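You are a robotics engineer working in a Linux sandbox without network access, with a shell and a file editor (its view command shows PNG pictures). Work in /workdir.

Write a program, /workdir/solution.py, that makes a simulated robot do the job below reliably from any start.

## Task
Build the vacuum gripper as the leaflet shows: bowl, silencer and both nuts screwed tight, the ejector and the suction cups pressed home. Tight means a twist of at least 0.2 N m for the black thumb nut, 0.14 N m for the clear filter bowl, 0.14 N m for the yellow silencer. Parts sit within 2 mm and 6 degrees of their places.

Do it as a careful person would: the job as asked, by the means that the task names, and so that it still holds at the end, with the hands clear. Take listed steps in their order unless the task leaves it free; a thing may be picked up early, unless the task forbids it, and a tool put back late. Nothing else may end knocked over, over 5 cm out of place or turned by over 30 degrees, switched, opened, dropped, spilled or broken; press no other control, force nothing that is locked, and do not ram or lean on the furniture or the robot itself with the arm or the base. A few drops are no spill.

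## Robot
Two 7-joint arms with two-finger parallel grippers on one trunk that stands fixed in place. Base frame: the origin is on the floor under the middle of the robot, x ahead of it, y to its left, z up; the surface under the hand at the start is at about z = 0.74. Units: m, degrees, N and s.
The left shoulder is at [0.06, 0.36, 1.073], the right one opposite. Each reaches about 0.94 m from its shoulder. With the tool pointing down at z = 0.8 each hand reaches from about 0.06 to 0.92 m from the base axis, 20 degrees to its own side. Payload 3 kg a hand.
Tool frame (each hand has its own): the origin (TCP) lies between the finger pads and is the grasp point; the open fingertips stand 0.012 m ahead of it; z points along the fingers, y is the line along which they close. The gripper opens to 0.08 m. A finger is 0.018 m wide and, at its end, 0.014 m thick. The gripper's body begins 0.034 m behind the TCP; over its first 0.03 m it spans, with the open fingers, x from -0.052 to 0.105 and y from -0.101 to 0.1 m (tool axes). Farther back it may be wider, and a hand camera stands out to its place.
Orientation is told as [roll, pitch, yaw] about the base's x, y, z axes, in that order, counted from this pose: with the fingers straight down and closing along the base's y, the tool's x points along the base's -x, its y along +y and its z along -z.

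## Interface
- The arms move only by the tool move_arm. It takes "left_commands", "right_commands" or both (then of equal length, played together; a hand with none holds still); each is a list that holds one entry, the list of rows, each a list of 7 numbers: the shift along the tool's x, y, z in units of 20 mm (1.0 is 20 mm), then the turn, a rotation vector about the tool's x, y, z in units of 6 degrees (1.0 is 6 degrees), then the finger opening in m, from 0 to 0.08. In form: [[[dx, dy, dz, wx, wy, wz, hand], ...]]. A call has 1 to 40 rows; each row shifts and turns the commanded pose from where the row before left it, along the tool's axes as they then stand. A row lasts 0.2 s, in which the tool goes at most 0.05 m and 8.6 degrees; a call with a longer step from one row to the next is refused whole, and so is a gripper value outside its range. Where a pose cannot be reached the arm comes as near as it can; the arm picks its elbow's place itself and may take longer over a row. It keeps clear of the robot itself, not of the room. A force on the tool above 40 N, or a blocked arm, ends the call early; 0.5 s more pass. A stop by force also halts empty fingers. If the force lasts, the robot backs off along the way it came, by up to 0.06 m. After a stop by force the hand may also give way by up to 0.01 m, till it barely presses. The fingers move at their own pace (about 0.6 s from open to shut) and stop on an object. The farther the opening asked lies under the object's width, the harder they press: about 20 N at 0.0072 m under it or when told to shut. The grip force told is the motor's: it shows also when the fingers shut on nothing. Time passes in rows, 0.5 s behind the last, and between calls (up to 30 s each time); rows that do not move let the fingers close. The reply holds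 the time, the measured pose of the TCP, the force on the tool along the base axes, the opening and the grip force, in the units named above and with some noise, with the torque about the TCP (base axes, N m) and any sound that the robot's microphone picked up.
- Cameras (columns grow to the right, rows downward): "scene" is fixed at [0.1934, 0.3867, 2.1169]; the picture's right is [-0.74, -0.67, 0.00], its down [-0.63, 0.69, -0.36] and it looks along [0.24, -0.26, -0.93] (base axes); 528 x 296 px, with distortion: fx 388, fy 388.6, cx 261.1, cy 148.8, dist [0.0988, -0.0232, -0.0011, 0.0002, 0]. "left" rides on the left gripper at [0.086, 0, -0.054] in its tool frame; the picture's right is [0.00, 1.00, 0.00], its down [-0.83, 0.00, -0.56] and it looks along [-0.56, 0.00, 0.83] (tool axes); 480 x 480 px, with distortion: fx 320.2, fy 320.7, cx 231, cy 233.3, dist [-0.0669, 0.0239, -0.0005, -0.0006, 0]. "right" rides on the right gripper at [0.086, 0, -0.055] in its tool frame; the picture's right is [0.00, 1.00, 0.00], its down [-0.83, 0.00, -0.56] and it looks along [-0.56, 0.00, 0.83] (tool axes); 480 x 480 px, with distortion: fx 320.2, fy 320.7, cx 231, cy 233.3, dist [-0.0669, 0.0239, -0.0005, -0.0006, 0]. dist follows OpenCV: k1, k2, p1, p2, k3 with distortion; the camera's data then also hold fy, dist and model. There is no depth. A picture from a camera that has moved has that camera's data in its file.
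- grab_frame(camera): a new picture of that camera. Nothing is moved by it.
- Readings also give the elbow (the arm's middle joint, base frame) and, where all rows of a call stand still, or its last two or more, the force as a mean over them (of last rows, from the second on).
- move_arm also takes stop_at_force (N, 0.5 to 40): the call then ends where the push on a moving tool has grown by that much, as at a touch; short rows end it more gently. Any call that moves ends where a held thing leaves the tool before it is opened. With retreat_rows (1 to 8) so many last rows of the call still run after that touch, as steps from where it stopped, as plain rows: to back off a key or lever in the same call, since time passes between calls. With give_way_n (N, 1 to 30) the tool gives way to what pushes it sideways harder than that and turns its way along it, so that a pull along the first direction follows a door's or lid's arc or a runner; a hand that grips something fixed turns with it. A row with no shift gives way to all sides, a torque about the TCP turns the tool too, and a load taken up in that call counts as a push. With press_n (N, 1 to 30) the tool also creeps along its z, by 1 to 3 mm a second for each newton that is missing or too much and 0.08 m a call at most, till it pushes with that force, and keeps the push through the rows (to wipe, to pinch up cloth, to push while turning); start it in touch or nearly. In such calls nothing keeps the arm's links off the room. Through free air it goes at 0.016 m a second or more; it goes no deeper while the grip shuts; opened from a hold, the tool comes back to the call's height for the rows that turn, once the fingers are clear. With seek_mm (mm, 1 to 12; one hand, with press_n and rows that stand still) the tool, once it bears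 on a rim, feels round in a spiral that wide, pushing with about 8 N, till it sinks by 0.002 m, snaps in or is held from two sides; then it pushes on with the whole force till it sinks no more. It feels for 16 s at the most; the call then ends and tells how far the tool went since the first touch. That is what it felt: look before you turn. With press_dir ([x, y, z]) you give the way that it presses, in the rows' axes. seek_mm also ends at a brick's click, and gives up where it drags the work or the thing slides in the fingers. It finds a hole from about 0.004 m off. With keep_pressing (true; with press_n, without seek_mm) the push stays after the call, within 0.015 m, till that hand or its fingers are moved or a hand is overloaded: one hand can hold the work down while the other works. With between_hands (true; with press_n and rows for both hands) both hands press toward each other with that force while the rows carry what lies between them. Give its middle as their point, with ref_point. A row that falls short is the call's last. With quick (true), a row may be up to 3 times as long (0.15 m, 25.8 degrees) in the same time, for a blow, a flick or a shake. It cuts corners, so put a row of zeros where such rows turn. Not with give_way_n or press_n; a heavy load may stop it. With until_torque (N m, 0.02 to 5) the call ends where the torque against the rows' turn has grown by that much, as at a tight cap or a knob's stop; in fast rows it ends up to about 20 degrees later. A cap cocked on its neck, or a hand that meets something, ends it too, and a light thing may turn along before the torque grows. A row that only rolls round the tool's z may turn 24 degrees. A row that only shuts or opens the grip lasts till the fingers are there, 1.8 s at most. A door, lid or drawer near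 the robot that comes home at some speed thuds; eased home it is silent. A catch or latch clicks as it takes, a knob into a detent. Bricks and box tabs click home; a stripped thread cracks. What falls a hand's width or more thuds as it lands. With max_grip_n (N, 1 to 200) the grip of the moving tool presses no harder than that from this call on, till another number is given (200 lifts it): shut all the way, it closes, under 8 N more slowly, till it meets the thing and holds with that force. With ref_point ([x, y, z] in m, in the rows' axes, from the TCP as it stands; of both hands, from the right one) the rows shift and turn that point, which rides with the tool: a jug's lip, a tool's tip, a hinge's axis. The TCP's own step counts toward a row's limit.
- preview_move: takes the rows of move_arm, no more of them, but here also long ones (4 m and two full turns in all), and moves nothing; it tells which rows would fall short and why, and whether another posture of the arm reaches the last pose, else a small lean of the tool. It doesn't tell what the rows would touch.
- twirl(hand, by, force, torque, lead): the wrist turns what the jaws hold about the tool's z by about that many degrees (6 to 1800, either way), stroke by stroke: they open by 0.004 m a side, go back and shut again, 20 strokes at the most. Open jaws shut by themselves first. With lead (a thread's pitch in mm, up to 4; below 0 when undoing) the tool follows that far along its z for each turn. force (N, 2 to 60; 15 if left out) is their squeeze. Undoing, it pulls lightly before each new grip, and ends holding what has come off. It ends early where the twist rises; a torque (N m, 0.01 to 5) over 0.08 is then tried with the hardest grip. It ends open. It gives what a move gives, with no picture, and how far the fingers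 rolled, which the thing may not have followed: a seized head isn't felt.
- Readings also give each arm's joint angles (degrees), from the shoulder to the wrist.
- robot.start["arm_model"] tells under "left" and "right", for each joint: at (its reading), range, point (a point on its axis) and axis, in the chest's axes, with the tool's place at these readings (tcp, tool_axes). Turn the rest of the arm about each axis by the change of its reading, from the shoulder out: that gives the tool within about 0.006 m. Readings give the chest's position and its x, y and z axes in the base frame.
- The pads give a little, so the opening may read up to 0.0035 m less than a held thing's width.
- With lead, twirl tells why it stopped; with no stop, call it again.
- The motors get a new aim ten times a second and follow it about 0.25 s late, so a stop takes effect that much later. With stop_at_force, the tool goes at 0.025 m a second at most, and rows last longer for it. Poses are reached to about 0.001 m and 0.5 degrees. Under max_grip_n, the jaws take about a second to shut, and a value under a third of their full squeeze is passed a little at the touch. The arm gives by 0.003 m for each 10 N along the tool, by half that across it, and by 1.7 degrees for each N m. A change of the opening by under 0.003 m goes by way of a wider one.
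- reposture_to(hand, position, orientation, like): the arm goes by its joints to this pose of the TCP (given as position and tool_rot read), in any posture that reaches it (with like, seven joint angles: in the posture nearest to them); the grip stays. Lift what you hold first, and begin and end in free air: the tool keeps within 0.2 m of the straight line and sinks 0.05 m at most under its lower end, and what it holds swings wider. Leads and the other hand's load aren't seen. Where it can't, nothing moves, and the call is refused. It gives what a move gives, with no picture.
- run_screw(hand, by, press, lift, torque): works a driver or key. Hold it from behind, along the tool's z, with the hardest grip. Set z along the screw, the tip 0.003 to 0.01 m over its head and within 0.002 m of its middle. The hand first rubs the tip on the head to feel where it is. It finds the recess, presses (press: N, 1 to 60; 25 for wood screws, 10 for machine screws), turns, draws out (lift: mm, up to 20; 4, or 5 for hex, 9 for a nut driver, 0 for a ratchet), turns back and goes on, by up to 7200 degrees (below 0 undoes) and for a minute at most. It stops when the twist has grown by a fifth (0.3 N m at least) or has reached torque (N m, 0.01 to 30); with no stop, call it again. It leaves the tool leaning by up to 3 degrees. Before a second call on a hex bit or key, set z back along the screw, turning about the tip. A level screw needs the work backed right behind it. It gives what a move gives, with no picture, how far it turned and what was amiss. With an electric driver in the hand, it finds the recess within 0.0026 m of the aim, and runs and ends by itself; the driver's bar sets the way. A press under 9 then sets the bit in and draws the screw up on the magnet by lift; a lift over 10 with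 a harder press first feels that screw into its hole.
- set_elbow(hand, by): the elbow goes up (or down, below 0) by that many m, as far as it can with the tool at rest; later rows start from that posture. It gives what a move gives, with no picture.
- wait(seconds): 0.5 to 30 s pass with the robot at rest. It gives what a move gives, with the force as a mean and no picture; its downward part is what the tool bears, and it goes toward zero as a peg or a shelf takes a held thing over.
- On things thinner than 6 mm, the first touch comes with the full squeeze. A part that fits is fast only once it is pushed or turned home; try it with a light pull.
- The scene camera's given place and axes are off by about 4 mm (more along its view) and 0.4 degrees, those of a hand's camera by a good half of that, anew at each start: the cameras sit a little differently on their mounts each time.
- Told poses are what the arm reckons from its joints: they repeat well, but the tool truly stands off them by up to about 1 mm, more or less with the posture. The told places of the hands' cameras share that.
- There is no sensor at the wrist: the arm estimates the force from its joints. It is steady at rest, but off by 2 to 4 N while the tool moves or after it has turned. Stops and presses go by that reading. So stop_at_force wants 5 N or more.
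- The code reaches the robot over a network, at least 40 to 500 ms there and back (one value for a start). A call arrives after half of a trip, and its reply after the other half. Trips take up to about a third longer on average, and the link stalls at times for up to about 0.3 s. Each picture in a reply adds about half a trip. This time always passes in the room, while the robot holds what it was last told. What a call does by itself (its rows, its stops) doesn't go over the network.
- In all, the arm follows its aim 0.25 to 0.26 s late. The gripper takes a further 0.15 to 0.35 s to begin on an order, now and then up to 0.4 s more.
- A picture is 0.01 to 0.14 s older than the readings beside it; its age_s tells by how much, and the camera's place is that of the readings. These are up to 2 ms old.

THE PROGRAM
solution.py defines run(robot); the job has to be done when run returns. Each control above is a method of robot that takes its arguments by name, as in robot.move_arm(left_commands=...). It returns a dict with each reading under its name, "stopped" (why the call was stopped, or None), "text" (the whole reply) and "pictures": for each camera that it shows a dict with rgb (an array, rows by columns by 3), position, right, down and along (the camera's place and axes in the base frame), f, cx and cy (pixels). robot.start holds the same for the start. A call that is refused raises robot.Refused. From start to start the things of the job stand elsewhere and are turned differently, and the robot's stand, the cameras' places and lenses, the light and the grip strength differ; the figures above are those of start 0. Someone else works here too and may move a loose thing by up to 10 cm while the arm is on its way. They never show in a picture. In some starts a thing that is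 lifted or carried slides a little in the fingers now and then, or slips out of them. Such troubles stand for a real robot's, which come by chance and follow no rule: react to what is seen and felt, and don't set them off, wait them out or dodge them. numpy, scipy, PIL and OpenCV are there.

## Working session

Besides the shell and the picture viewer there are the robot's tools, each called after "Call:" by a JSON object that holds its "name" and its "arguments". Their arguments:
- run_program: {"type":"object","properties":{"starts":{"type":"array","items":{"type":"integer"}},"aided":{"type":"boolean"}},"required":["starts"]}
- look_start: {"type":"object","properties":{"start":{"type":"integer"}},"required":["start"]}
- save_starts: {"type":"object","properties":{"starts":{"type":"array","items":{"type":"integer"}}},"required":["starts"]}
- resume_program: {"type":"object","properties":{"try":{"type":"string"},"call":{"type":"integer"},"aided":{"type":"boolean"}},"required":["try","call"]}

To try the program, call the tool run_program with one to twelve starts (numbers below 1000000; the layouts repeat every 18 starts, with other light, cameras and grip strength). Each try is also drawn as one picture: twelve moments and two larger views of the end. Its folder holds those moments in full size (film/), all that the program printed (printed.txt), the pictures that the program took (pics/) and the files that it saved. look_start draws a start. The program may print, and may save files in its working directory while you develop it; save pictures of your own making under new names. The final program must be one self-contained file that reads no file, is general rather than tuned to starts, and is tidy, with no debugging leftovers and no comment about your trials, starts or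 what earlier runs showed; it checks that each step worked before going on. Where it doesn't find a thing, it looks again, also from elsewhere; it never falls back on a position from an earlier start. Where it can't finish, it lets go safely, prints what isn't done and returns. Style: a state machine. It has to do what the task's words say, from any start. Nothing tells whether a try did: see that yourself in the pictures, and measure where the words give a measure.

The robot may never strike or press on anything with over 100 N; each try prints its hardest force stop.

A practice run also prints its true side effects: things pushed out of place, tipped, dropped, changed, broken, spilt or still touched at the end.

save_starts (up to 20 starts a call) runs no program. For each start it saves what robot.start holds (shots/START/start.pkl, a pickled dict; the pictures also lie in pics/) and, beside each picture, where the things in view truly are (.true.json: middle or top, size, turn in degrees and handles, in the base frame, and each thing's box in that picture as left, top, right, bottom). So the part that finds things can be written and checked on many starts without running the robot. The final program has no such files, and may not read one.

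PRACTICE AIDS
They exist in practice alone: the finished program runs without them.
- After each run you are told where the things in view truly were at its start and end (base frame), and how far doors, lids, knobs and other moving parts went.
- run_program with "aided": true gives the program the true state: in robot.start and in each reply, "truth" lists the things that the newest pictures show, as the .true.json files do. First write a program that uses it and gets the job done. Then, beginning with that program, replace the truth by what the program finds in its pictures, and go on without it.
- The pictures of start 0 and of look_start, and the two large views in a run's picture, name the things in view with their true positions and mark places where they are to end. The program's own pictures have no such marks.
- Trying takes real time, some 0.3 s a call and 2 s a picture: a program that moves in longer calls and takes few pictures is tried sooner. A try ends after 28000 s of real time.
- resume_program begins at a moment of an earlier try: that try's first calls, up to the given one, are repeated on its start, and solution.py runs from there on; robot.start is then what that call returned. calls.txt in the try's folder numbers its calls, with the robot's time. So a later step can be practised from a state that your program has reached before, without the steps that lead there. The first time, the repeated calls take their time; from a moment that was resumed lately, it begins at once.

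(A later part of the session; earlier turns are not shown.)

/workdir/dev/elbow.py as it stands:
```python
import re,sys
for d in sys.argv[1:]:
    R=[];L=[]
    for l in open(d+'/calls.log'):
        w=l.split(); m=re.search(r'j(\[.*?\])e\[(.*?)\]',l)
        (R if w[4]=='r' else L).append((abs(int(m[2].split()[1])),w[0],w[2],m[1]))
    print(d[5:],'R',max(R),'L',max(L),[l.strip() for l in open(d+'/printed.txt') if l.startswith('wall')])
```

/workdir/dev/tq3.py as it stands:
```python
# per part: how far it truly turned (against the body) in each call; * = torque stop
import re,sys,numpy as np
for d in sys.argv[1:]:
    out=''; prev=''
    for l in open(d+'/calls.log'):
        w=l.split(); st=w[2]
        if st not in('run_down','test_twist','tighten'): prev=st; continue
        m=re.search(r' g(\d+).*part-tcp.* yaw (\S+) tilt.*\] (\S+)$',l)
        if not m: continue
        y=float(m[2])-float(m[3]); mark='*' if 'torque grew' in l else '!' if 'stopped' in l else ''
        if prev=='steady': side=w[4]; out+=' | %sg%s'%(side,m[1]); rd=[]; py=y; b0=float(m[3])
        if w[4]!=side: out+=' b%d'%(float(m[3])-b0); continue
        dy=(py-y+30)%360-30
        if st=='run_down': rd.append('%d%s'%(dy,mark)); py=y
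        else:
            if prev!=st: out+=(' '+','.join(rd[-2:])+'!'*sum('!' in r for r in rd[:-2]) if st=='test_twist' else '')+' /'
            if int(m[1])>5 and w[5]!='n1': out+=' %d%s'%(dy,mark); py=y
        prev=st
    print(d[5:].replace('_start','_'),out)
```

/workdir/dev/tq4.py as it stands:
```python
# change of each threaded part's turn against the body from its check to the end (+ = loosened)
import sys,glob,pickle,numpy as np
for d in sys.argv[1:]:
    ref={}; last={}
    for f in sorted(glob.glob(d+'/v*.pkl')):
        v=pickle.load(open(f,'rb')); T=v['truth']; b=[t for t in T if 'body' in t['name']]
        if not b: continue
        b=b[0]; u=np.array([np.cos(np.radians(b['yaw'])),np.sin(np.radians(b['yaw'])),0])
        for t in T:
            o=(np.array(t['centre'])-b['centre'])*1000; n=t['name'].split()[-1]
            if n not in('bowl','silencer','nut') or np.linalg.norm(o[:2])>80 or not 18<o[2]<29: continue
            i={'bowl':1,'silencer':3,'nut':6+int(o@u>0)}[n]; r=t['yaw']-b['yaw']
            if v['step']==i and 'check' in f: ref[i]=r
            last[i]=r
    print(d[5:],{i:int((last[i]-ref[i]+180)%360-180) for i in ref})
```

Call:
{"name": "run_program", "arguments": {"starts": [90,93,117,118,119,120,121,122,123,124], "aided": true}}

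```text
start 90: the program ran to its end; ended at 1221 s after 571 calls; force stops 0; side effects: none; picture: runs/038_start90/film.png
truly, at the start (base frame, m): silver gripper body middle [0.589, 0.185, 0.766], turned -89.0 degrees; red cross bar middle [0.542, 0.331, 0.753], turned 78.0 degrees; red cross bar middle [0.679, 0.443, 0.753], turned -176.0 degrees; white filter element middle [0.485, 0.147, 0.764], turned 67.0 degrees; black thumb nut middle [0.606, 0.461, 0.748], turned 112.0 degrees; black thumb nut middle [0.354, 0.236, 0.748], turned -39.0 degrees; blue suction cup middle [0.508, -0.289, 0.752], turned 179.0 degrees; blue suction cup middle [0.696, 0.26, 0.752], turned -85.0 degrees; blue suction cup middle [0.747, -0.082, 0.752], turned 41.0 degrees; blue suction cup middle [0.557, -0.127, 0.752], turned -106.0 degrees; red ejector cartridge middle [0.463, -0.108, 0.764], turned 88.0 degrees; clear filter bowl middle [0.503, -0.104, 0.758], turned -110.0 degrees; yellow silencer middle [0.69, -0.124, 0.763], turned -147.0 degrees; black cartridge stand middle [0.555, -0.01, 0.749], turned -90.0 degrees; leaflet middle [0.881, 0.168, 0.873], turned -92.0 degrees
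truly, at the end (base frame, m): silver gripper body middle [0.429, 0.018, 0.766], turned -92.0 degrees; red cross bar middle [0.432, 0.094, 0.783], turned -92.0 degrees; red cross bar middle [0.425, -0.058, 0.783], turned 88.0 degrees; white filter element middle [0.43, 0.041, 0.776], turned 46.0 degrees; black thumb nut middle [0.426, -0.058, 0.788], turned 8.0 degrees; black thumb nut middle [0.432, 0.094, 0.788], turned -83.0 degrees; blue suction cup middle [0.49, 0.091, 0.799], turned -48.0 degrees; blue suction cup middle [0.367, -0.056, 0.799], turned -45.0 degrees; blue suction cup middle [0.483, -0.061, 0.799], turned 84.0 degrees; blue suction cup middle [0.374, 0.096, 0.799], turned -169.0 degrees; clear filter bowl middle [0.43, 0.042, 0.788], turned -53.0 degrees; yellow silencer middle [0.428, -0.006, 0.793], turned -119.0 degrees

start 93: the program ran to its end; ended at 1312 s after 601 calls; force stops 2, the hardest at 40 N; side effects: none; picture: runs/038_start93/film.png
truly, at the start (base frame, m): silver gripper body middle [0.573, 0.159, 0.766], turned -97.0 degrees; red cross bar middle [0.706, 0.228, 0.753], turned -146.0 degrees; red cross bar middle [0.591, 0.394, 0.753], turned -142.0 degrees; white filter element middle [0.476, -0.023, 0.764], turned -41.0 degrees; black thumb nut middle [0.349, 0.302, 0.748], turned 142.0 degrees; black thumb nut middle [0.608, 0.034, 0.748], turned -89.0 degrees; blue suction cup middle [0.433, 0.239, 0.752], turned 12.0 degrees; blue suction cup middle [0.648, -0.053, 0.752], turned 82.0 degrees; blue suction cup middle [0.49, 0.027, 0.752], turned 99.0 degrees; blue suction cup middle [0.514, -0.195, 0.752], turned 47.0 degrees; red ejector cartridge middle [0.579, -0.307, 0.764],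 turned -128.0 degrees; clear filter bowl middle [0.357, -0.116, 0.758], turned -19.0 degrees; yellow silencer middle [0.721, 0.113, 0.763], turned 172.0 degrees; black cartridge stand middle [0.555, -0.06, 0.749], turned -90.0 degrees
truly, at the end (base frame, m): silver gripper body middle [0.363, 0.016, 0.766], turned -94.0 degrees; red cross bar middle [0.357, -0.06, 0.783], turned -94.0 degrees; red cross bar middle [0.368, 0.092, 0.783], turned 86.0 degrees; black thumb nut middle [0.368, 0.092, 0.788], turned 70.0 degrees; black thumb nut middle [0.357, -0.06, 0.788], turned 166.0 degrees; blue suction cup middle [0.426, 0.088, 0.799], turned -36.0 degrees; blue suction cup middle [0.415, -0.064, 0.799], turned 155.0 degrees; blue suction cup middle [0.31, 0.095, 0.799], turned 94.0 degrees; blue suction cup middle [0.299, -0.056, 0.799], turned -6.0 degrees; clear filter bowl middle [0.364, 0.04, 0.788], turned -8.0 degrees; yellow silencer middle [0.361, -0.008, 0.793], turned 140.0 degrees

start 117: the program ran to its end; ended at 1295 s after 604 calls; force stops 0; side effects: none; picture: runs/038_start117/film.png
truly, at the start (base frame, m): silver gripper body middle [0.599, 0.138, 0.766], turned -117.0 degrees; red cross bar middle [0.517, 0.448, 0.753], turned 45.0 degrees; red cross bar middle [0.77, 0.407, 0.753], turned -12.0 degrees; white filter element middle [0.755, 0.055, 0.764], turned 168.0 degrees; black thumb nut middle [0.635, 0.469, 0.748], turned -17.0 degrees; black thumb nut middle [0.661, 0.302, 0.748], turned -72.0 degrees; blue suction cup middle [0.435, -0.227, 0.752], turned -32.0 degrees; blue suction cup middle [0.377, -0.081, 0.752], turned -76.0 degrees; blue suction cup middle [0.58, -0.188, 0.752], turned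 -52.0 degrees; blue suction cup middle [0.658, -0.041, 0.752], turned 24.0 degrees; red ejector cartridge middle [0.426, 0.051, 0.764], turned -156.0 degrees; clear filter bowl middle [0.721, 0.236, 0.758], turned -25.0 degrees; yellow silencer middle [0.742, -0.209, 0.763], turned 143.0 degrees; black cartridge stand middle [0.555, -0.06, 0.749], turned -90.0 degrees; leaflet middle [0.892, 0.052, 0.873], turned -88.0 degrees
truly, at the end (base frame, m): silver gripper body middle [0.542, 0.09, 0.766], turned -97.0 degrees; red cross bar middle [0.552, 0.165, 0.783], turned 83.0 degrees; red cross bar middle [0.533, 0.015, 0.783], turned -97.0 degrees; white filter element middle [0.545, 0.114, 0.776], turned 106.0 degrees; black thumb nut middle [0.552, 0.166, 0.788], turned -103.0 degrees; blue suction cup middle [0.609, 0.158, 0.799], turned 40.0 degrees; blue suction cup middle [0.59, 0.008, 0.799], turned -14.0 degrees; blue suction cup middle [0.494, 0.173, 0.799], turned 31.0 degrees; clear filter bowl middle [0.545, 0.114, 0.788], turned -48.0 degrees

start 118: the program ran to its end; ended at 2816 s after 1220 calls; force stops 0; side effects: none; picture: runs/038_start118/film.png
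truly, at the start (base frame, m): silver gripper body middle [0.628, 0.233, 0.766], turned 172.0 degrees; red cross bar middle [0.613, 0.409, 0.753], turned 25.0 degrees; red cross bar middle [0.418, 0.38, 0.753], turned 111.0 degrees; white filter element middle [0.576, 0.132, 0.764], turned -91.0 degrees; black thumb nut middle [0.681, 0.031, 0.748], turned -92.0 degrees; black thumb nut middle [0.606, 0.535, 0.748], turned -18.0 degrees; blue suction cup middle [0.452, -0.076, 0.752], turned -160.0 degrees; blue suction cup middle [0.65, 0.125, 0.752], turned 55.0 degrees; blue suction cup middle [0.722, -0.223, 0.752], turned 69.0 degrees; blue suction cup middle [0.606, -0.202, 0.752], turned 121.0 degrees; red ejector cartridge middle [0.58, -0.12, 0.764], turned 80.0 degrees; clear filter bowl middle [0.654, -0.32, 0.758], turned 67.0 degrees; yellow silencer middle [0.695, -0.141, 0.763], turned 63.0 degrees; black cartridge stand middle [0.555, -0.06, 0.749], turned -90.0 degrees; leaflet middle [0.913, 0.046, 0.873], turned -91.0 degrees
truly, at the end (base frame, m): silver gripper body middle [0.424, 0.072, 0.766], turned 88.0 degrees; red cross bar middle [0.422, -0.004, 0.783], turned -93.0 degrees; red cross bar middle [0.563, 0.339, 0.75], turned -129.0 degrees; white filter element middle [0.424, 0.048, 0.776], turned -110.0 degrees; black thumb nut middle [0.681, 0.031, 0.748], turned -92.0 degrees; black thumb nut middle [0.606, 0.535, 0.748], turned -18.0 degrees; blue suction cup middle [0.452, -0.076, 0.752], turned -160.0 degrees; blue suction cup middle [0.65, 0.125, 0.752], turned 55.0 degrees; blue suction cup middle [0.722, -0.223, 0.752], turned 69.0 degrees; blue suction cup middle [0.606, -0.202, 0.752], turned 121.0 degrees; clear filter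 bowl middle [0.423, 0.048, 0.788], turned 100.0 degrees; yellow silencer middle [0.425, 0.096, 0.793], turned 107.0 degrees

start 119: the program ran to its end; ended at 1237 s after 575 calls; force stops 0; side effects: none; picture: runs/038_start119/film.png
truly, at the start (base frame, m): silver gripper body middle [0.599, 0.109, 0.766], turned -82.0 degrees; red cross bar middle [0.533, 0.301, 0.753], turned -52.0 degrees; red cross bar middle [0.414, 0.147, 0.753], turned 45.0 degrees; white filter element middle [0.445, 0.008, 0.764], turned 35.0 degrees; black thumb nut middle [0.671, 0.359, 0.748], turned -37.0 degrees; black thumb nut middle [0.701, 0.508, 0.748], turned -77.0 degrees; blue suction cup middle [0.358, -0.144, 0.752], turned 88.0 degrees; blue suction cup middle [0.51, -0.249, 0.752], turned -138.0 degrees; blue suction cup middle [0.698, -0.077, 0.752], turned -81.0 degrees; blue suction cup middle [0.452, -0.056, 0.752], turned 109.0 degrees; red ejector cartridge middle [0.739, -0.064, 0.764], turned -179.0 degrees; clear filter bowl middle [0.648, -0.146, 0.758], turned -59.0 degrees; yellow silencer middle [0.499, -0.132, 0.763], turned 100.0 degrees; black cartridge stand middle [0.555, -0.06, 0.749], turned -90.0 degrees; leaflet middle [0.908, 0.142, 0.873], turned -88.0 degrees
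truly, at the end (base frame, m): silver gripper body middle [0.548, 0.083, 0.766], turned -96.0 degrees; red cross bar middle [0.54, 0.007, 0.783], turned -96.0 degrees; red cross bar middle [0.557, 0.158, 0.783], turned 84.0 degrees; white filter element middle [0.551, 0.106, 0.776], turned 40.0 degrees; black thumb nut middle [0.556, 0.158, 0.788], turned -114.0 degrees; black thumb nut middle [0.54, 0.007, 0.788], turned -139.0 degrees; blue suction cup middle [0.614, 0.152, 0.799], turned -159.0 degrees; blue suction cup middle [0.482, 0.013, 0.799], turned -118.0 degrees; blue suction cup middle [0.598, 0.001, 0.799], turned -57.0 degrees; blue suction cup middle [0.499, 0.164, 0.799], turned 11.0 degrees; clear filter bowl middle [0.551, 0.106, 0.788], turned -35.0 degrees; yellow silencer middle [0.546, 0.059, 0.793], turned 109.0 degrees

start 120: the program ran to its end; ended at 1258 s after 627 calls; force stops 0; side effects: none; picture: runs/038_start120/film.png
truly, at the start (base frame, m): silver gripper body middle [0.619, 0.036, 0.766], turned -84.0 degrees; red cross bar middle [0.638, 0.18, 0.753], turned 101.0 degrees; red cross bar middle [0.445, 0.303, 0.753], turned 67.0 degrees; white filter element middle [0.713, -0.213, 0.764], turned 15.0 degrees; black thumb nut middle [0.709, 0.366, 0.748], turned 6.0 degrees; black thumb nut middle [0.51, 0.07, 0.748], turned -10.0 degrees; blue suction cup middle [0.429, 0.136, 0.752], turned -66.0 degrees; blue suction cup middle [0.466, 0.008, 0.752], turned 42.0 degrees; blue suction cup middle [0.545, -0.177, 0.752], turned -85.0 degrees; blue suction cup middle [0.464, -0.081, 0.752], turned 10.0 degrees; red ejector cartridge middle [0.703, 0.02, 0.764], turned 105.0 degrees; clear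 filter bowl middle [0.644, -0.327, 0.758], turned 36.0 degrees; yellow silencer middle [0.503, -0.304, 0.763], turned 146.0 degrees; black cartridge stand middle [0.555, -0.11, 0.749], turned -90.0 degrees; leaflet middle [0.884, 0.023, 0.873], turned -82.0 degrees
truly, at the end (base frame, m): silver gripper body middle [0.335, -0.01, 0.766], turned -96.0 degrees; red cross bar middle [0.327, -0.086, 0.783], turned -96.0 degrees; red cross bar middle [0.342, 0.065, 0.783], turned -96.0 degrees; white filter element middle [0.337, 0.014, 0.776], turned 72.0 degrees; black thumb nut middle [0.327, -0.086, 0.788], turned -143.0 degrees; black thumb nut middle [0.342, 0.065, 0.788], turned -92.0 degrees; blue suction cup middle [0.269, -0.08, 0.799], turned -9.0 degrees; blue suction cup middle [0.284, 0.071, 0.799], turned 49.0 degrees; blue suction cup middle [0.385, -0.092, 0.799], turned -46.0 degrees; blue suction cup middle [0.4, 0.059, 0.799], turned 64.0 degrees; clear filter bowl middle [0.337, 0.014, 0.788], turned 89.0 degrees; yellow silencer middle [0.332, -0.034, 0.793], turned -175.0 degrees; black cartridge stand middle [0.555, -0.11, 0.749], turned -90.0 degrees

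start 121: the program ran to its end; ended at 1436 s after 657 calls; force stops 0; side effects: none; picture: runs/038_start121/film.png
truly, at the start (base frame, m): silver gripper body middle [0.554, 0.174, 0.766], turned -150.0 degrees; red cross bar middle [0.416, 0.335, 0.753], turned -89.0 degrees; red cross bar middle [0.684, 0.459, 0.753], turned 21.0 degrees; white filter element middle [0.598, -0.155, 0.764], turned -84.0 degrees; black thumb nut middle [0.751, 0.171, 0.748], turned 132.0 degrees; black thumb nut middle [0.685, 0.309, 0.748], turned -14.0 degrees; blue suction cup middle [0.749, 0.008, 0.752], turned -94.0 degrees; blue suction cup middle [0.413, 0.083, 0.752], turned -108.0 degrees; blue suction cup middle [0.6, -0.236, 0.752], turned 127.0 degrees; blue suction cup middle [0.775, -0.172, 0.752], turned 103.0 degrees; red ejector cartridge middle [0.65, -0.037, 0.764], turned -5.0 degrees; clear filter bowl middle [0.673, 0.012, 0.758], turned -70.0 degrees; yellow silencer middle [0.544, -0.161, 0.763], turned 87.0 degrees; black cartridge stand middle [0.555, -0.06, 0.749], turned -90.0 degrees; leaflet middle [0.896, 0.111, 0.873], turned -94.0 degrees
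truly, at the end (base frame, m): silver gripper body middle [0.537, 0.091, 0.766], turned -95.0 degrees; red cross bar middle [0.544, 0.166, 0.783], turned -95.0 degrees; red cross bar middle [0.532, 0.015, 0.783], turned -95.0 degrees; white filter element middle [0.54, 0.114, 0.776], turned -44.0 degrees; black thumb nut middle [0.531, 0.015, 0.788], turned 70.0 degrees; blue suction cup middle [0.59, 0.01, 0.799], turned 111.0 degrees; blue suction cup middle [0.474, 0.02, 0.799], turned 113.0 degrees; clear filter bowl middle [0.539, 0.114, 0.788], turned -30.0 degrees; yellow silencer middle [0.536, 0.067, 0.793], turned 112.0 degrees

start 122: the program ran to its end; ended at 1172 s after 559 calls; force stops 0; side effects: none; picture: runs/038_start122/film.png
truly, at the start (base frame, m): silver gripper body middle [0.623, 0.136, 0.766], turned -80.0 degrees; red cross bar middle [0.543, 0.298, 0.753], turned -85.0 degrees; red cross bar middle [0.395, 0.18, 0.753], turned 99.0 degrees; white filter element middle [0.746, 0.143, 0.764], turned -66.0 degrees; black thumb nut middle [0.706, 0.306, 0.748], turned 154.0 degrees; black thumb nut middle [0.663, 0.378, 0.748], turned 115.0 degrees; blue suction cup middle [0.462, -0.182, 0.752], turned -31.0 degrees; blue suction cup middle [0.428, 0.12, 0.752], turned 43.0 degrees; blue suction cup middle [0.564, -0.176, 0.752], turned -14.0 degrees; blue suction cup middle [0.819, -0.091, 0.752], turned -160.0 degrees; red ejector cartridge middle [0.525, 0.104, 0.764], turned -53.0 degrees; clear filter bowl middle [0.759, -0.031, 0.758], turned 125.0 degrees; yellow silencer middle [0.737, 0.226, 0.763], turned -99.0 degrees; black cartridge stand middle [0.555, -0.06, 0.749], turned -90.0 degrees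; leaflet middle [0.898, 0.173, 0.873], turned -90.0 degrees
truly, at the end (base frame, m): silver gripper body middle [0.424, -0.017, 0.766], turned -95.0 degrees; red cross bar middle [0.418, -0.093, 0.783], turned 85.0 degrees; red cross bar middle [0.43, 0.059, 0.783], turned 86.0 degrees; white filter element middle [0.426, 0.007, 0.776], turned -117.0 degrees; black thumb nut middle [0.418, -0.093, 0.788], turned 19.0 degrees; black thumb nut middle [0.43, 0.059, 0.788], turned 27.0 degrees; blue suction cup middle [0.372, 0.063, 0.799], turned -108.0 degrees; blue suction cup middle [0.488, 0.055, 0.799], turned 8.0 degrees; blue suction cup middle [0.361, -0.088, 0.799], turned -19.0 degrees; blue suction cup middle [0.476, -0.097, 0.799], turned -104.0 degrees; clear filter bowl middle [0.426, 0.007, 0.788], turned 150.0 degrees; yellow silencer middle [0.422, -0.041, 0.793], turned -148.0 degrees

start 123: the program ran to its end; ended at 1229 s after 616 calls; force stops 0; side effects: none; picture: runs/038_start123/film.png
truly, at the start (base frame, m): silver gripper body middle [0.446, 0.111, 0.766], turned -77.0 degrees; red cross bar middle [0.682, 0.384, 0.753], turned 56.0 degrees; red cross bar middle [0.504, 0.365, 0.753], turned 163.0 degrees; white filter element middle [0.651, -0.181, 0.764], turned -146.0 degrees; black thumb nut middle [0.678, 0.468, 0.748], turned 47.0 degrees; black thumb nut middle [0.642, 0.191, 0.748], turned 111.0 degrees; blue suction cup middle [0.703, -0.044, 0.752], turned -158.0 degrees; blue suction cup middle [0.406, -0.032, 0.752], turned 30.0 degrees; blue suction cup middle [0.457, -0.134, 0.752], turned 158.0 degrees; blue suction cup middle [0.707, -0.116, 0.752], turned 160.0 degrees; red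 ejector cartridge middle [0.683, 0.108, 0.764], turned 91.0 degrees; clear filter bowl middle [0.488, -0.275, 0.758], turned 96.0 degrees; yellow silencer middle [0.588, -0.14, 0.763], turned 15.0 degrees; black cartridge stand middle [0.555, -0.06, 0.749], turned -90.0 degrees; leaflet middle [0.903, 0.113, 0.873], turned -90.0 degrees
truly, at the end (base frame, m): silver gripper body middle [0.513, 0.082, 0.766], turned -99.0 degrees; red cross bar middle [0.501, 0.007, 0.783], turned -99.0 degrees; red cross bar middle [0.525, 0.157, 0.783], turned -99.0 degrees; white filter element middle [0.517, 0.105, 0.776], turned -129.0 degrees; black thumb nut middle [0.501, 0.007, 0.788], turned -19.0 degrees; black thumb nut middle [0.525, 0.157, 0.788], turned 94.0 degrees; blue suction cup middle [0.558, -0.003, 0.799], turned -138.0 degrees; blue suction cup middle [0.468, 0.165, 0.799], turned -51.0 degrees; blue suction cup middle [0.583, 0.148, 0.799], turned -91.0 degrees; blue suction cup middle [0.444, 0.016, 0.799], turned 168.0 degrees; clear filter bowl middle [0.517, 0.105, 0.788], turned 116.0 degrees; yellow silencer middle [0.509, 0.058, 0.793], turned 11.0 degrees

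start 124: the program ran to its end; ended at 1170 s after 562 calls; force stops 1, the hardest at 40 N; side effects: none; picture: runs/038_start124/film.png
truly, at the start (base frame, m): silver gripper body middle [0.673, 0.263, 0.766], turned -4.0 degrees; red cross bar middle [0.653, -0.027, 0.753], turned -176.0 degrees; red cross bar middle [0.443, -0.027, 0.753], turned -158.0 degrees; white filter element middle [0.639, -0.376, 0.764], turned 86.0 degrees; black thumb nut middle [0.51, 0.165, 0.748], turned -161.0 degrees; black thumb nut middle [0.384, 0.258, 0.748], turned -107.0 degrees; blue suction cup middle [0.564, -0.268, 0.752], turned -6.0 degrees; blue suction cup middle [0.596, -0.056, 0.752], turned -158.0 degrees; blue suction cup middle [0.455, -0.213, 0.752], turned 41.0 degrees; blue suction cup middle [0.648, -0.142, 0.752], turned -51.0 degrees; red ejector cartridge middle [0.537, -0.026, 0.764], turned 159.0 degrees; clear filter bowl middle [0.754, -0.132, 0.758], turned 178.0 degrees; yellow silencer middle [0.685, -0.318, 0.763], turned 130.0 degrees; black cartridge stand middle [0.555, -0.16, 0.749], turned -90.0 degrees; leaflet middle [0.894, -0.019, 0.873], turned -91.0 degrees
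truly, at the end (base frame, m): silver gripper body middle [0.334, 0.034, 0.766], turned -100.0 degrees; red cross bar middle [0.321, -0.041, 0.783], turned -100.0 degrees; red cross bar middle [0.348, 0.109, 0.783], turned 80.0 degrees; white filter element middle [0.338, 0.058, 0.776], turned 134.0 degrees; black thumb nut middle [0.321, -0.041, 0.788], turned 89.0 degrees; black thumb nut middle [0.348, 0.109, 0.788], turned -169.0 degrees; blue suction cup middle [0.405, 0.098, 0.799], turned 119.0 degrees; blue suction cup middle [0.264, -0.031, 0.799], turned -170.0 degrees; blue suction cup middle [0.291, 0.119, 0.799], turned 0.0 degrees; blue suction cup middle [0.378, -0.051, 0.799], turned -3.0 degrees; clear filter bowl middle [0.338, 0.058, 0.788], turned -101.0 degrees; yellow silencer middle [0.33, 0.01, 0.793], turned -180.0 degrees; black cartridge stand middle [0.555, -0.16, 0.749], turned -90.0 degrees
```

```bash
cd /workdir; python dev/ev.py runs/038*; python dev/tq3.py runs/038*; python dev/tq4.py runs/038*; python dev/elbow.py runs/038*; grep -h "40 N\|blocked" runs/038*/calls.log | cut -c1-60
```

```text
117 w6 | 473 cup fetch: suction cup is not where it was | 592 r The vacuum gripper is built.
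118 w1 | 243 bar aim: 8 (left): held thing left tool | 278 bar LUMP w9.8 | 278 bar UP^90 | 310 bar fetch: cross bar is not where it was | 349 bar LUMP w9.8 | 349 bar UP^90 | 385 bar LUMP w9.8 | 385 bar UP^90 | 422 bar LUMP w9.8 | 422 bar UP^91 | 460 bar LUMP w9.8 | 460 bar UP^90 | 496 bar LUMP w9.5 | 496 bar UP^90 | 533 bar LUMP w9.8 | 533 bar UP^90 | 572 bar LUMP w9.8 | 572 bar UP^90 | 603 bar fetch: cross bar is not where it was | 656 bar fetch: cross bar is not where it was | 689 bar fetch: cross bar is not where it was | 721 bar fetch: cross bar is not where it was | 753 bar fetch: cross bar is not where it was | 792 bar LUMP w9.8 | 792 bar UP^90 | 828 bar LUMP w9.8 | 828 bar UP^90 | 865 bar LUMP w9.8 | 865 bar UP^90 | 903 bar LUMP w9.8 | 903 bar UP^90 | 939 bar LUMP w9.8 | 939 bar UP^93 | 970 bar fetch: cross bar is not where it was | 1009 bar LUMP w9.8 | 1009 bar UP^90 | 1039 bar fetch: cross bar is not where it was | 1077 bar LUMP w9.8 | 1077 bar UP^90 | 1109 bar fetch: cross bar is not where it was | 1141 bar fetch: cross bar is not where it was | 1179 bar LUMP w10.1 | 1179 bar UP^90 | 1211 bar fetch: cross bar is not where it was | 1211 bar Not done: cross bar, thumb nut, thumb nut, suction cup, suction cup, suctio
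119 w10 | 453 cup wig 57,57,55 | 563 r The vacuum gripper is built.
    slides 516 w25 [-1  0  1]^6
120 w7 | 178 sile wig 41,37,37,37 | 240 bar fetch: cross bar is not where it was | 303 bar aim: 17 (left): held thing left tool | 615 r The vacuum gripper is built.
    slides 175 w25 [-1  0 -3]^0
121 w2 | 28 elem place_body: 8 (left): held thing left tool | 113 bowl fetch: filter bowl is not where it was | 430 nut aim: 7 (left): held thing left tool | 645 l The vacuum gripper is built.
122 w8 | 547 r The vacuum gripper is built.
123 w15 | 256 bar wig 46,36,35,35 | 450 cup fetch: suction cup is not where it was | 556 cup wig 57,57,55 | 604 r The vacuum gripper is built.
124 w7 | 184 sile wig 38,38,38 | 550 r The vacuum gripper is built.
90 w12 | 86 bowl wig 38,38,38 | 253 bar wig 53,39,38,32 | 559 r The vacuum gripper is built.
    slides 83 w25 [ 1  0 -3]^0
93 w6 | 500 cup fetch: suction cup is not in fingers | 589 r The vacuum gripper is built.
    slides 269 w20 [ 1  0 -3]^5
038_117  | lg16 230,1 / -15* 12* 2 -2* / 2 0 b-3 | rg12 259,16 / 1* 0* -2* / 2 0 b-2 | lg16 -2,77 / 1* 0* 2* / 2 1 1 0 b-1 | rg14 -9,87 / -1* 0* -1* / 5 1 1 2 b1
038_118  | rg12 231,1 / -2* 2* 1* / 0 0 b-1 | lg12 219,6 / -1* -7* 6* / 2 0 b-2
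038_119  | lg30 225,0 / -6* -6* 6* / 6 0 b-2 | rg30 230,0 / -7* 4* -11* / 13 0 b-2 | lg30 -3,71 / 0* 1* -1* / 1 1 -1 1 b-1 | rg30 -1,60 / 0* 0* 0* / 2 1 2 0 b0
038_120  | lg18 231,0 / -5* -1* -5* / 11 0 b-4 | rg18 231,-1 / -2* -11* 4* / 9 0 b-1 | lg18 -10,65 / 1* 2* -1* / 2 2 1 0 b0 | rg18 -2,56 / 6* 0* 0* / 1 1 4 2 b0
038_121  | lg27 246,0 / -7* -5* 8* / 4 0 b-2 | rg20 263,34 / -12* 3* 3* / 6 0 b-1 | lg27 -6,81 / 5* -1* 0* / 4 2 1 1 b-1 | rg27 -16,97 / -1* 0* 0* / 3 0 1 0 b-1
038_122  | lg16 259,0 / -8* -5* 2* / 10 0 b-2 | rg16 230,0 / 0* 0* 0* / 1 -1 b-1 | lg16 -2,38 / 0* 3* 1* / 4 1 1 0 b-2 | rg15 0,44 / 4* 1* -10* / 11 2 0 2 b-1
038_123  | lg23 249,32 / -6* -2* -4* / 12 0 b-2 | rg22 269,43 / -9* -1* -3* / 13 -1 b0 | lg23 -2,74 / 0* 0* 0* / 2 1 1 1 b0 | rg22 -4,85 / 2* 0* -9* / 10 1 2 1 b-1
038_124  | lg26 232,0 / 0* 0 -11* 0* / 11 0 b-2 | rg27 232,0 / -1* 0* -13* / 14 0 b-1 | lg30 0,55! / 0* -1* 1* / 0 1 0 1 b-1 | rg27 -7,64 / 0* 0* 1* / 0 0 1 0 b0
038_90  | lg30 228,0 / -6* 0* -3* / 9 0 b-2 | rg30 262,0 / -12* 8* -6* / 10 0 b-3 | lg30 -3,85 / 0* 1* 0* / 0 1 1 0 b1 | rg23 -4,113 / 0* 1* 0* / 2 0 1 0 b0
038_93  | lg12 245,66 / 1* -12* 8* / 4 0 b-4 | rg13 269,24 / -2* 1* -1* / 2 0 b-1 | lg12 -5,80 / -1* 1* 1 0* / 2 2 1 1 b0 | rg15 -5,75 / 0! 0* 0* / 3 1 0! 1 0 b0
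038_start117 {1: 0, 3: 0, 6: 0, 7: 0}
038_start118 {1: 0, 3: -1}
038_start119 {1: 1, 3: 1, 6: 2, 7: 0}
038_start120 {1: 0, 3: 0, 6: 1, 7: 1}
038_start121 {1: 0, 3: 1, 6: 1, 7: 0}
038_start122 {1: 1, 3: 1, 6: 1, 7: 1}
038_start123 {1: 0, 3: 1, 6: 3, 7: -1}
038_start124 {1: 0, 3: -1, 6: 0, 7: 0}
038_start90 {1: 0, 3: -1, 6: 1, 7: 0}
038_start93 {1: -1, 3: 0, 6: 2, 7: 0}
038_start117 R (368, '1', 'survey', '[  1 -44  -1 158  -1  66   1]') L (433, '436', 'tighten', '[ -31   36   45  133   15   17 -102]') ['wall [   0. -550.    0.]']
038_start118 R (378, '1', 'survey', '[  4 -44  -4 158  -3  66   2]') L (452, '879', 'survey', '[-36  27  28  90 -14  71  -4]') ['wall [   0. -545.    0.]']
038_start119 R (383, '1', 'survey', '[  5 -44  -5 158  -3  66   3]') L (434, '370', 'fetch', '[-15  45   2  99  -3  34 -40]') ['wall [   0. -545.    0.]']
038_start120 R (366, '1', 'survey', '[  1 -44  -1 158  -1  66   1]') L (442, '500', 'check', '[-116   24  145  163  -22   39  -45]') ['wall [   0. -595.    0.]']
038_start121 R (387, '1', 'survey', '[  6 -44  -6 158  -4  66   3]') L (455, '480', 'steady', '[-36  39  48 135   4  16 -94]') ['wall [   0. -550.    0.]']
038_start122 R (407, '100', 'steady', '[ -28   36   56  149   32   -2 -104]') L (411, '233', 'check', '[-93  15 119 151 -22  38 -46]') ['wall [   0. -545.    0.]']
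038_start123 R (363, '1', 'survey', '[  0 -44   0 158   0  66   0]') L (426, '441', 'tighten', '[ -31   34   46  136   18   17 -106]') ['wall [   0. -550.    0.]']
038_start124 R (459, '134', 'check', '[-106   27  140  164  -27   40  -27]') L (394, '11', 'survey', '[ -9  23  -1  92   0  69 -10]') ['wall [   0. -645.    0.]']
038_start90 R (401, '137', 'check', '[-97  14 123 151 -19  38 -48]') L (411, '438', 'tighten', '[-29  35  56 149  23   0 -98]') ['wall [   0. -495.    0.]']
038_start93 R (414, '307', 'steady', '[ -28   48   70  152   61  -21 -123]') L (439, '435', 'check', '[-119   22  142  161  -22   39  -51]') ['wall [   0. -545.    0.]']
324 731.0 run_down move l n36 {'max_grip_n': 200} at[346.  1
402 967.4 test_twist move r n4 {'until_torque': 0.22} at[359
422 997.4 tighten move r n8  at[359.3 -61.6  56. ] rot[0.1, 
```

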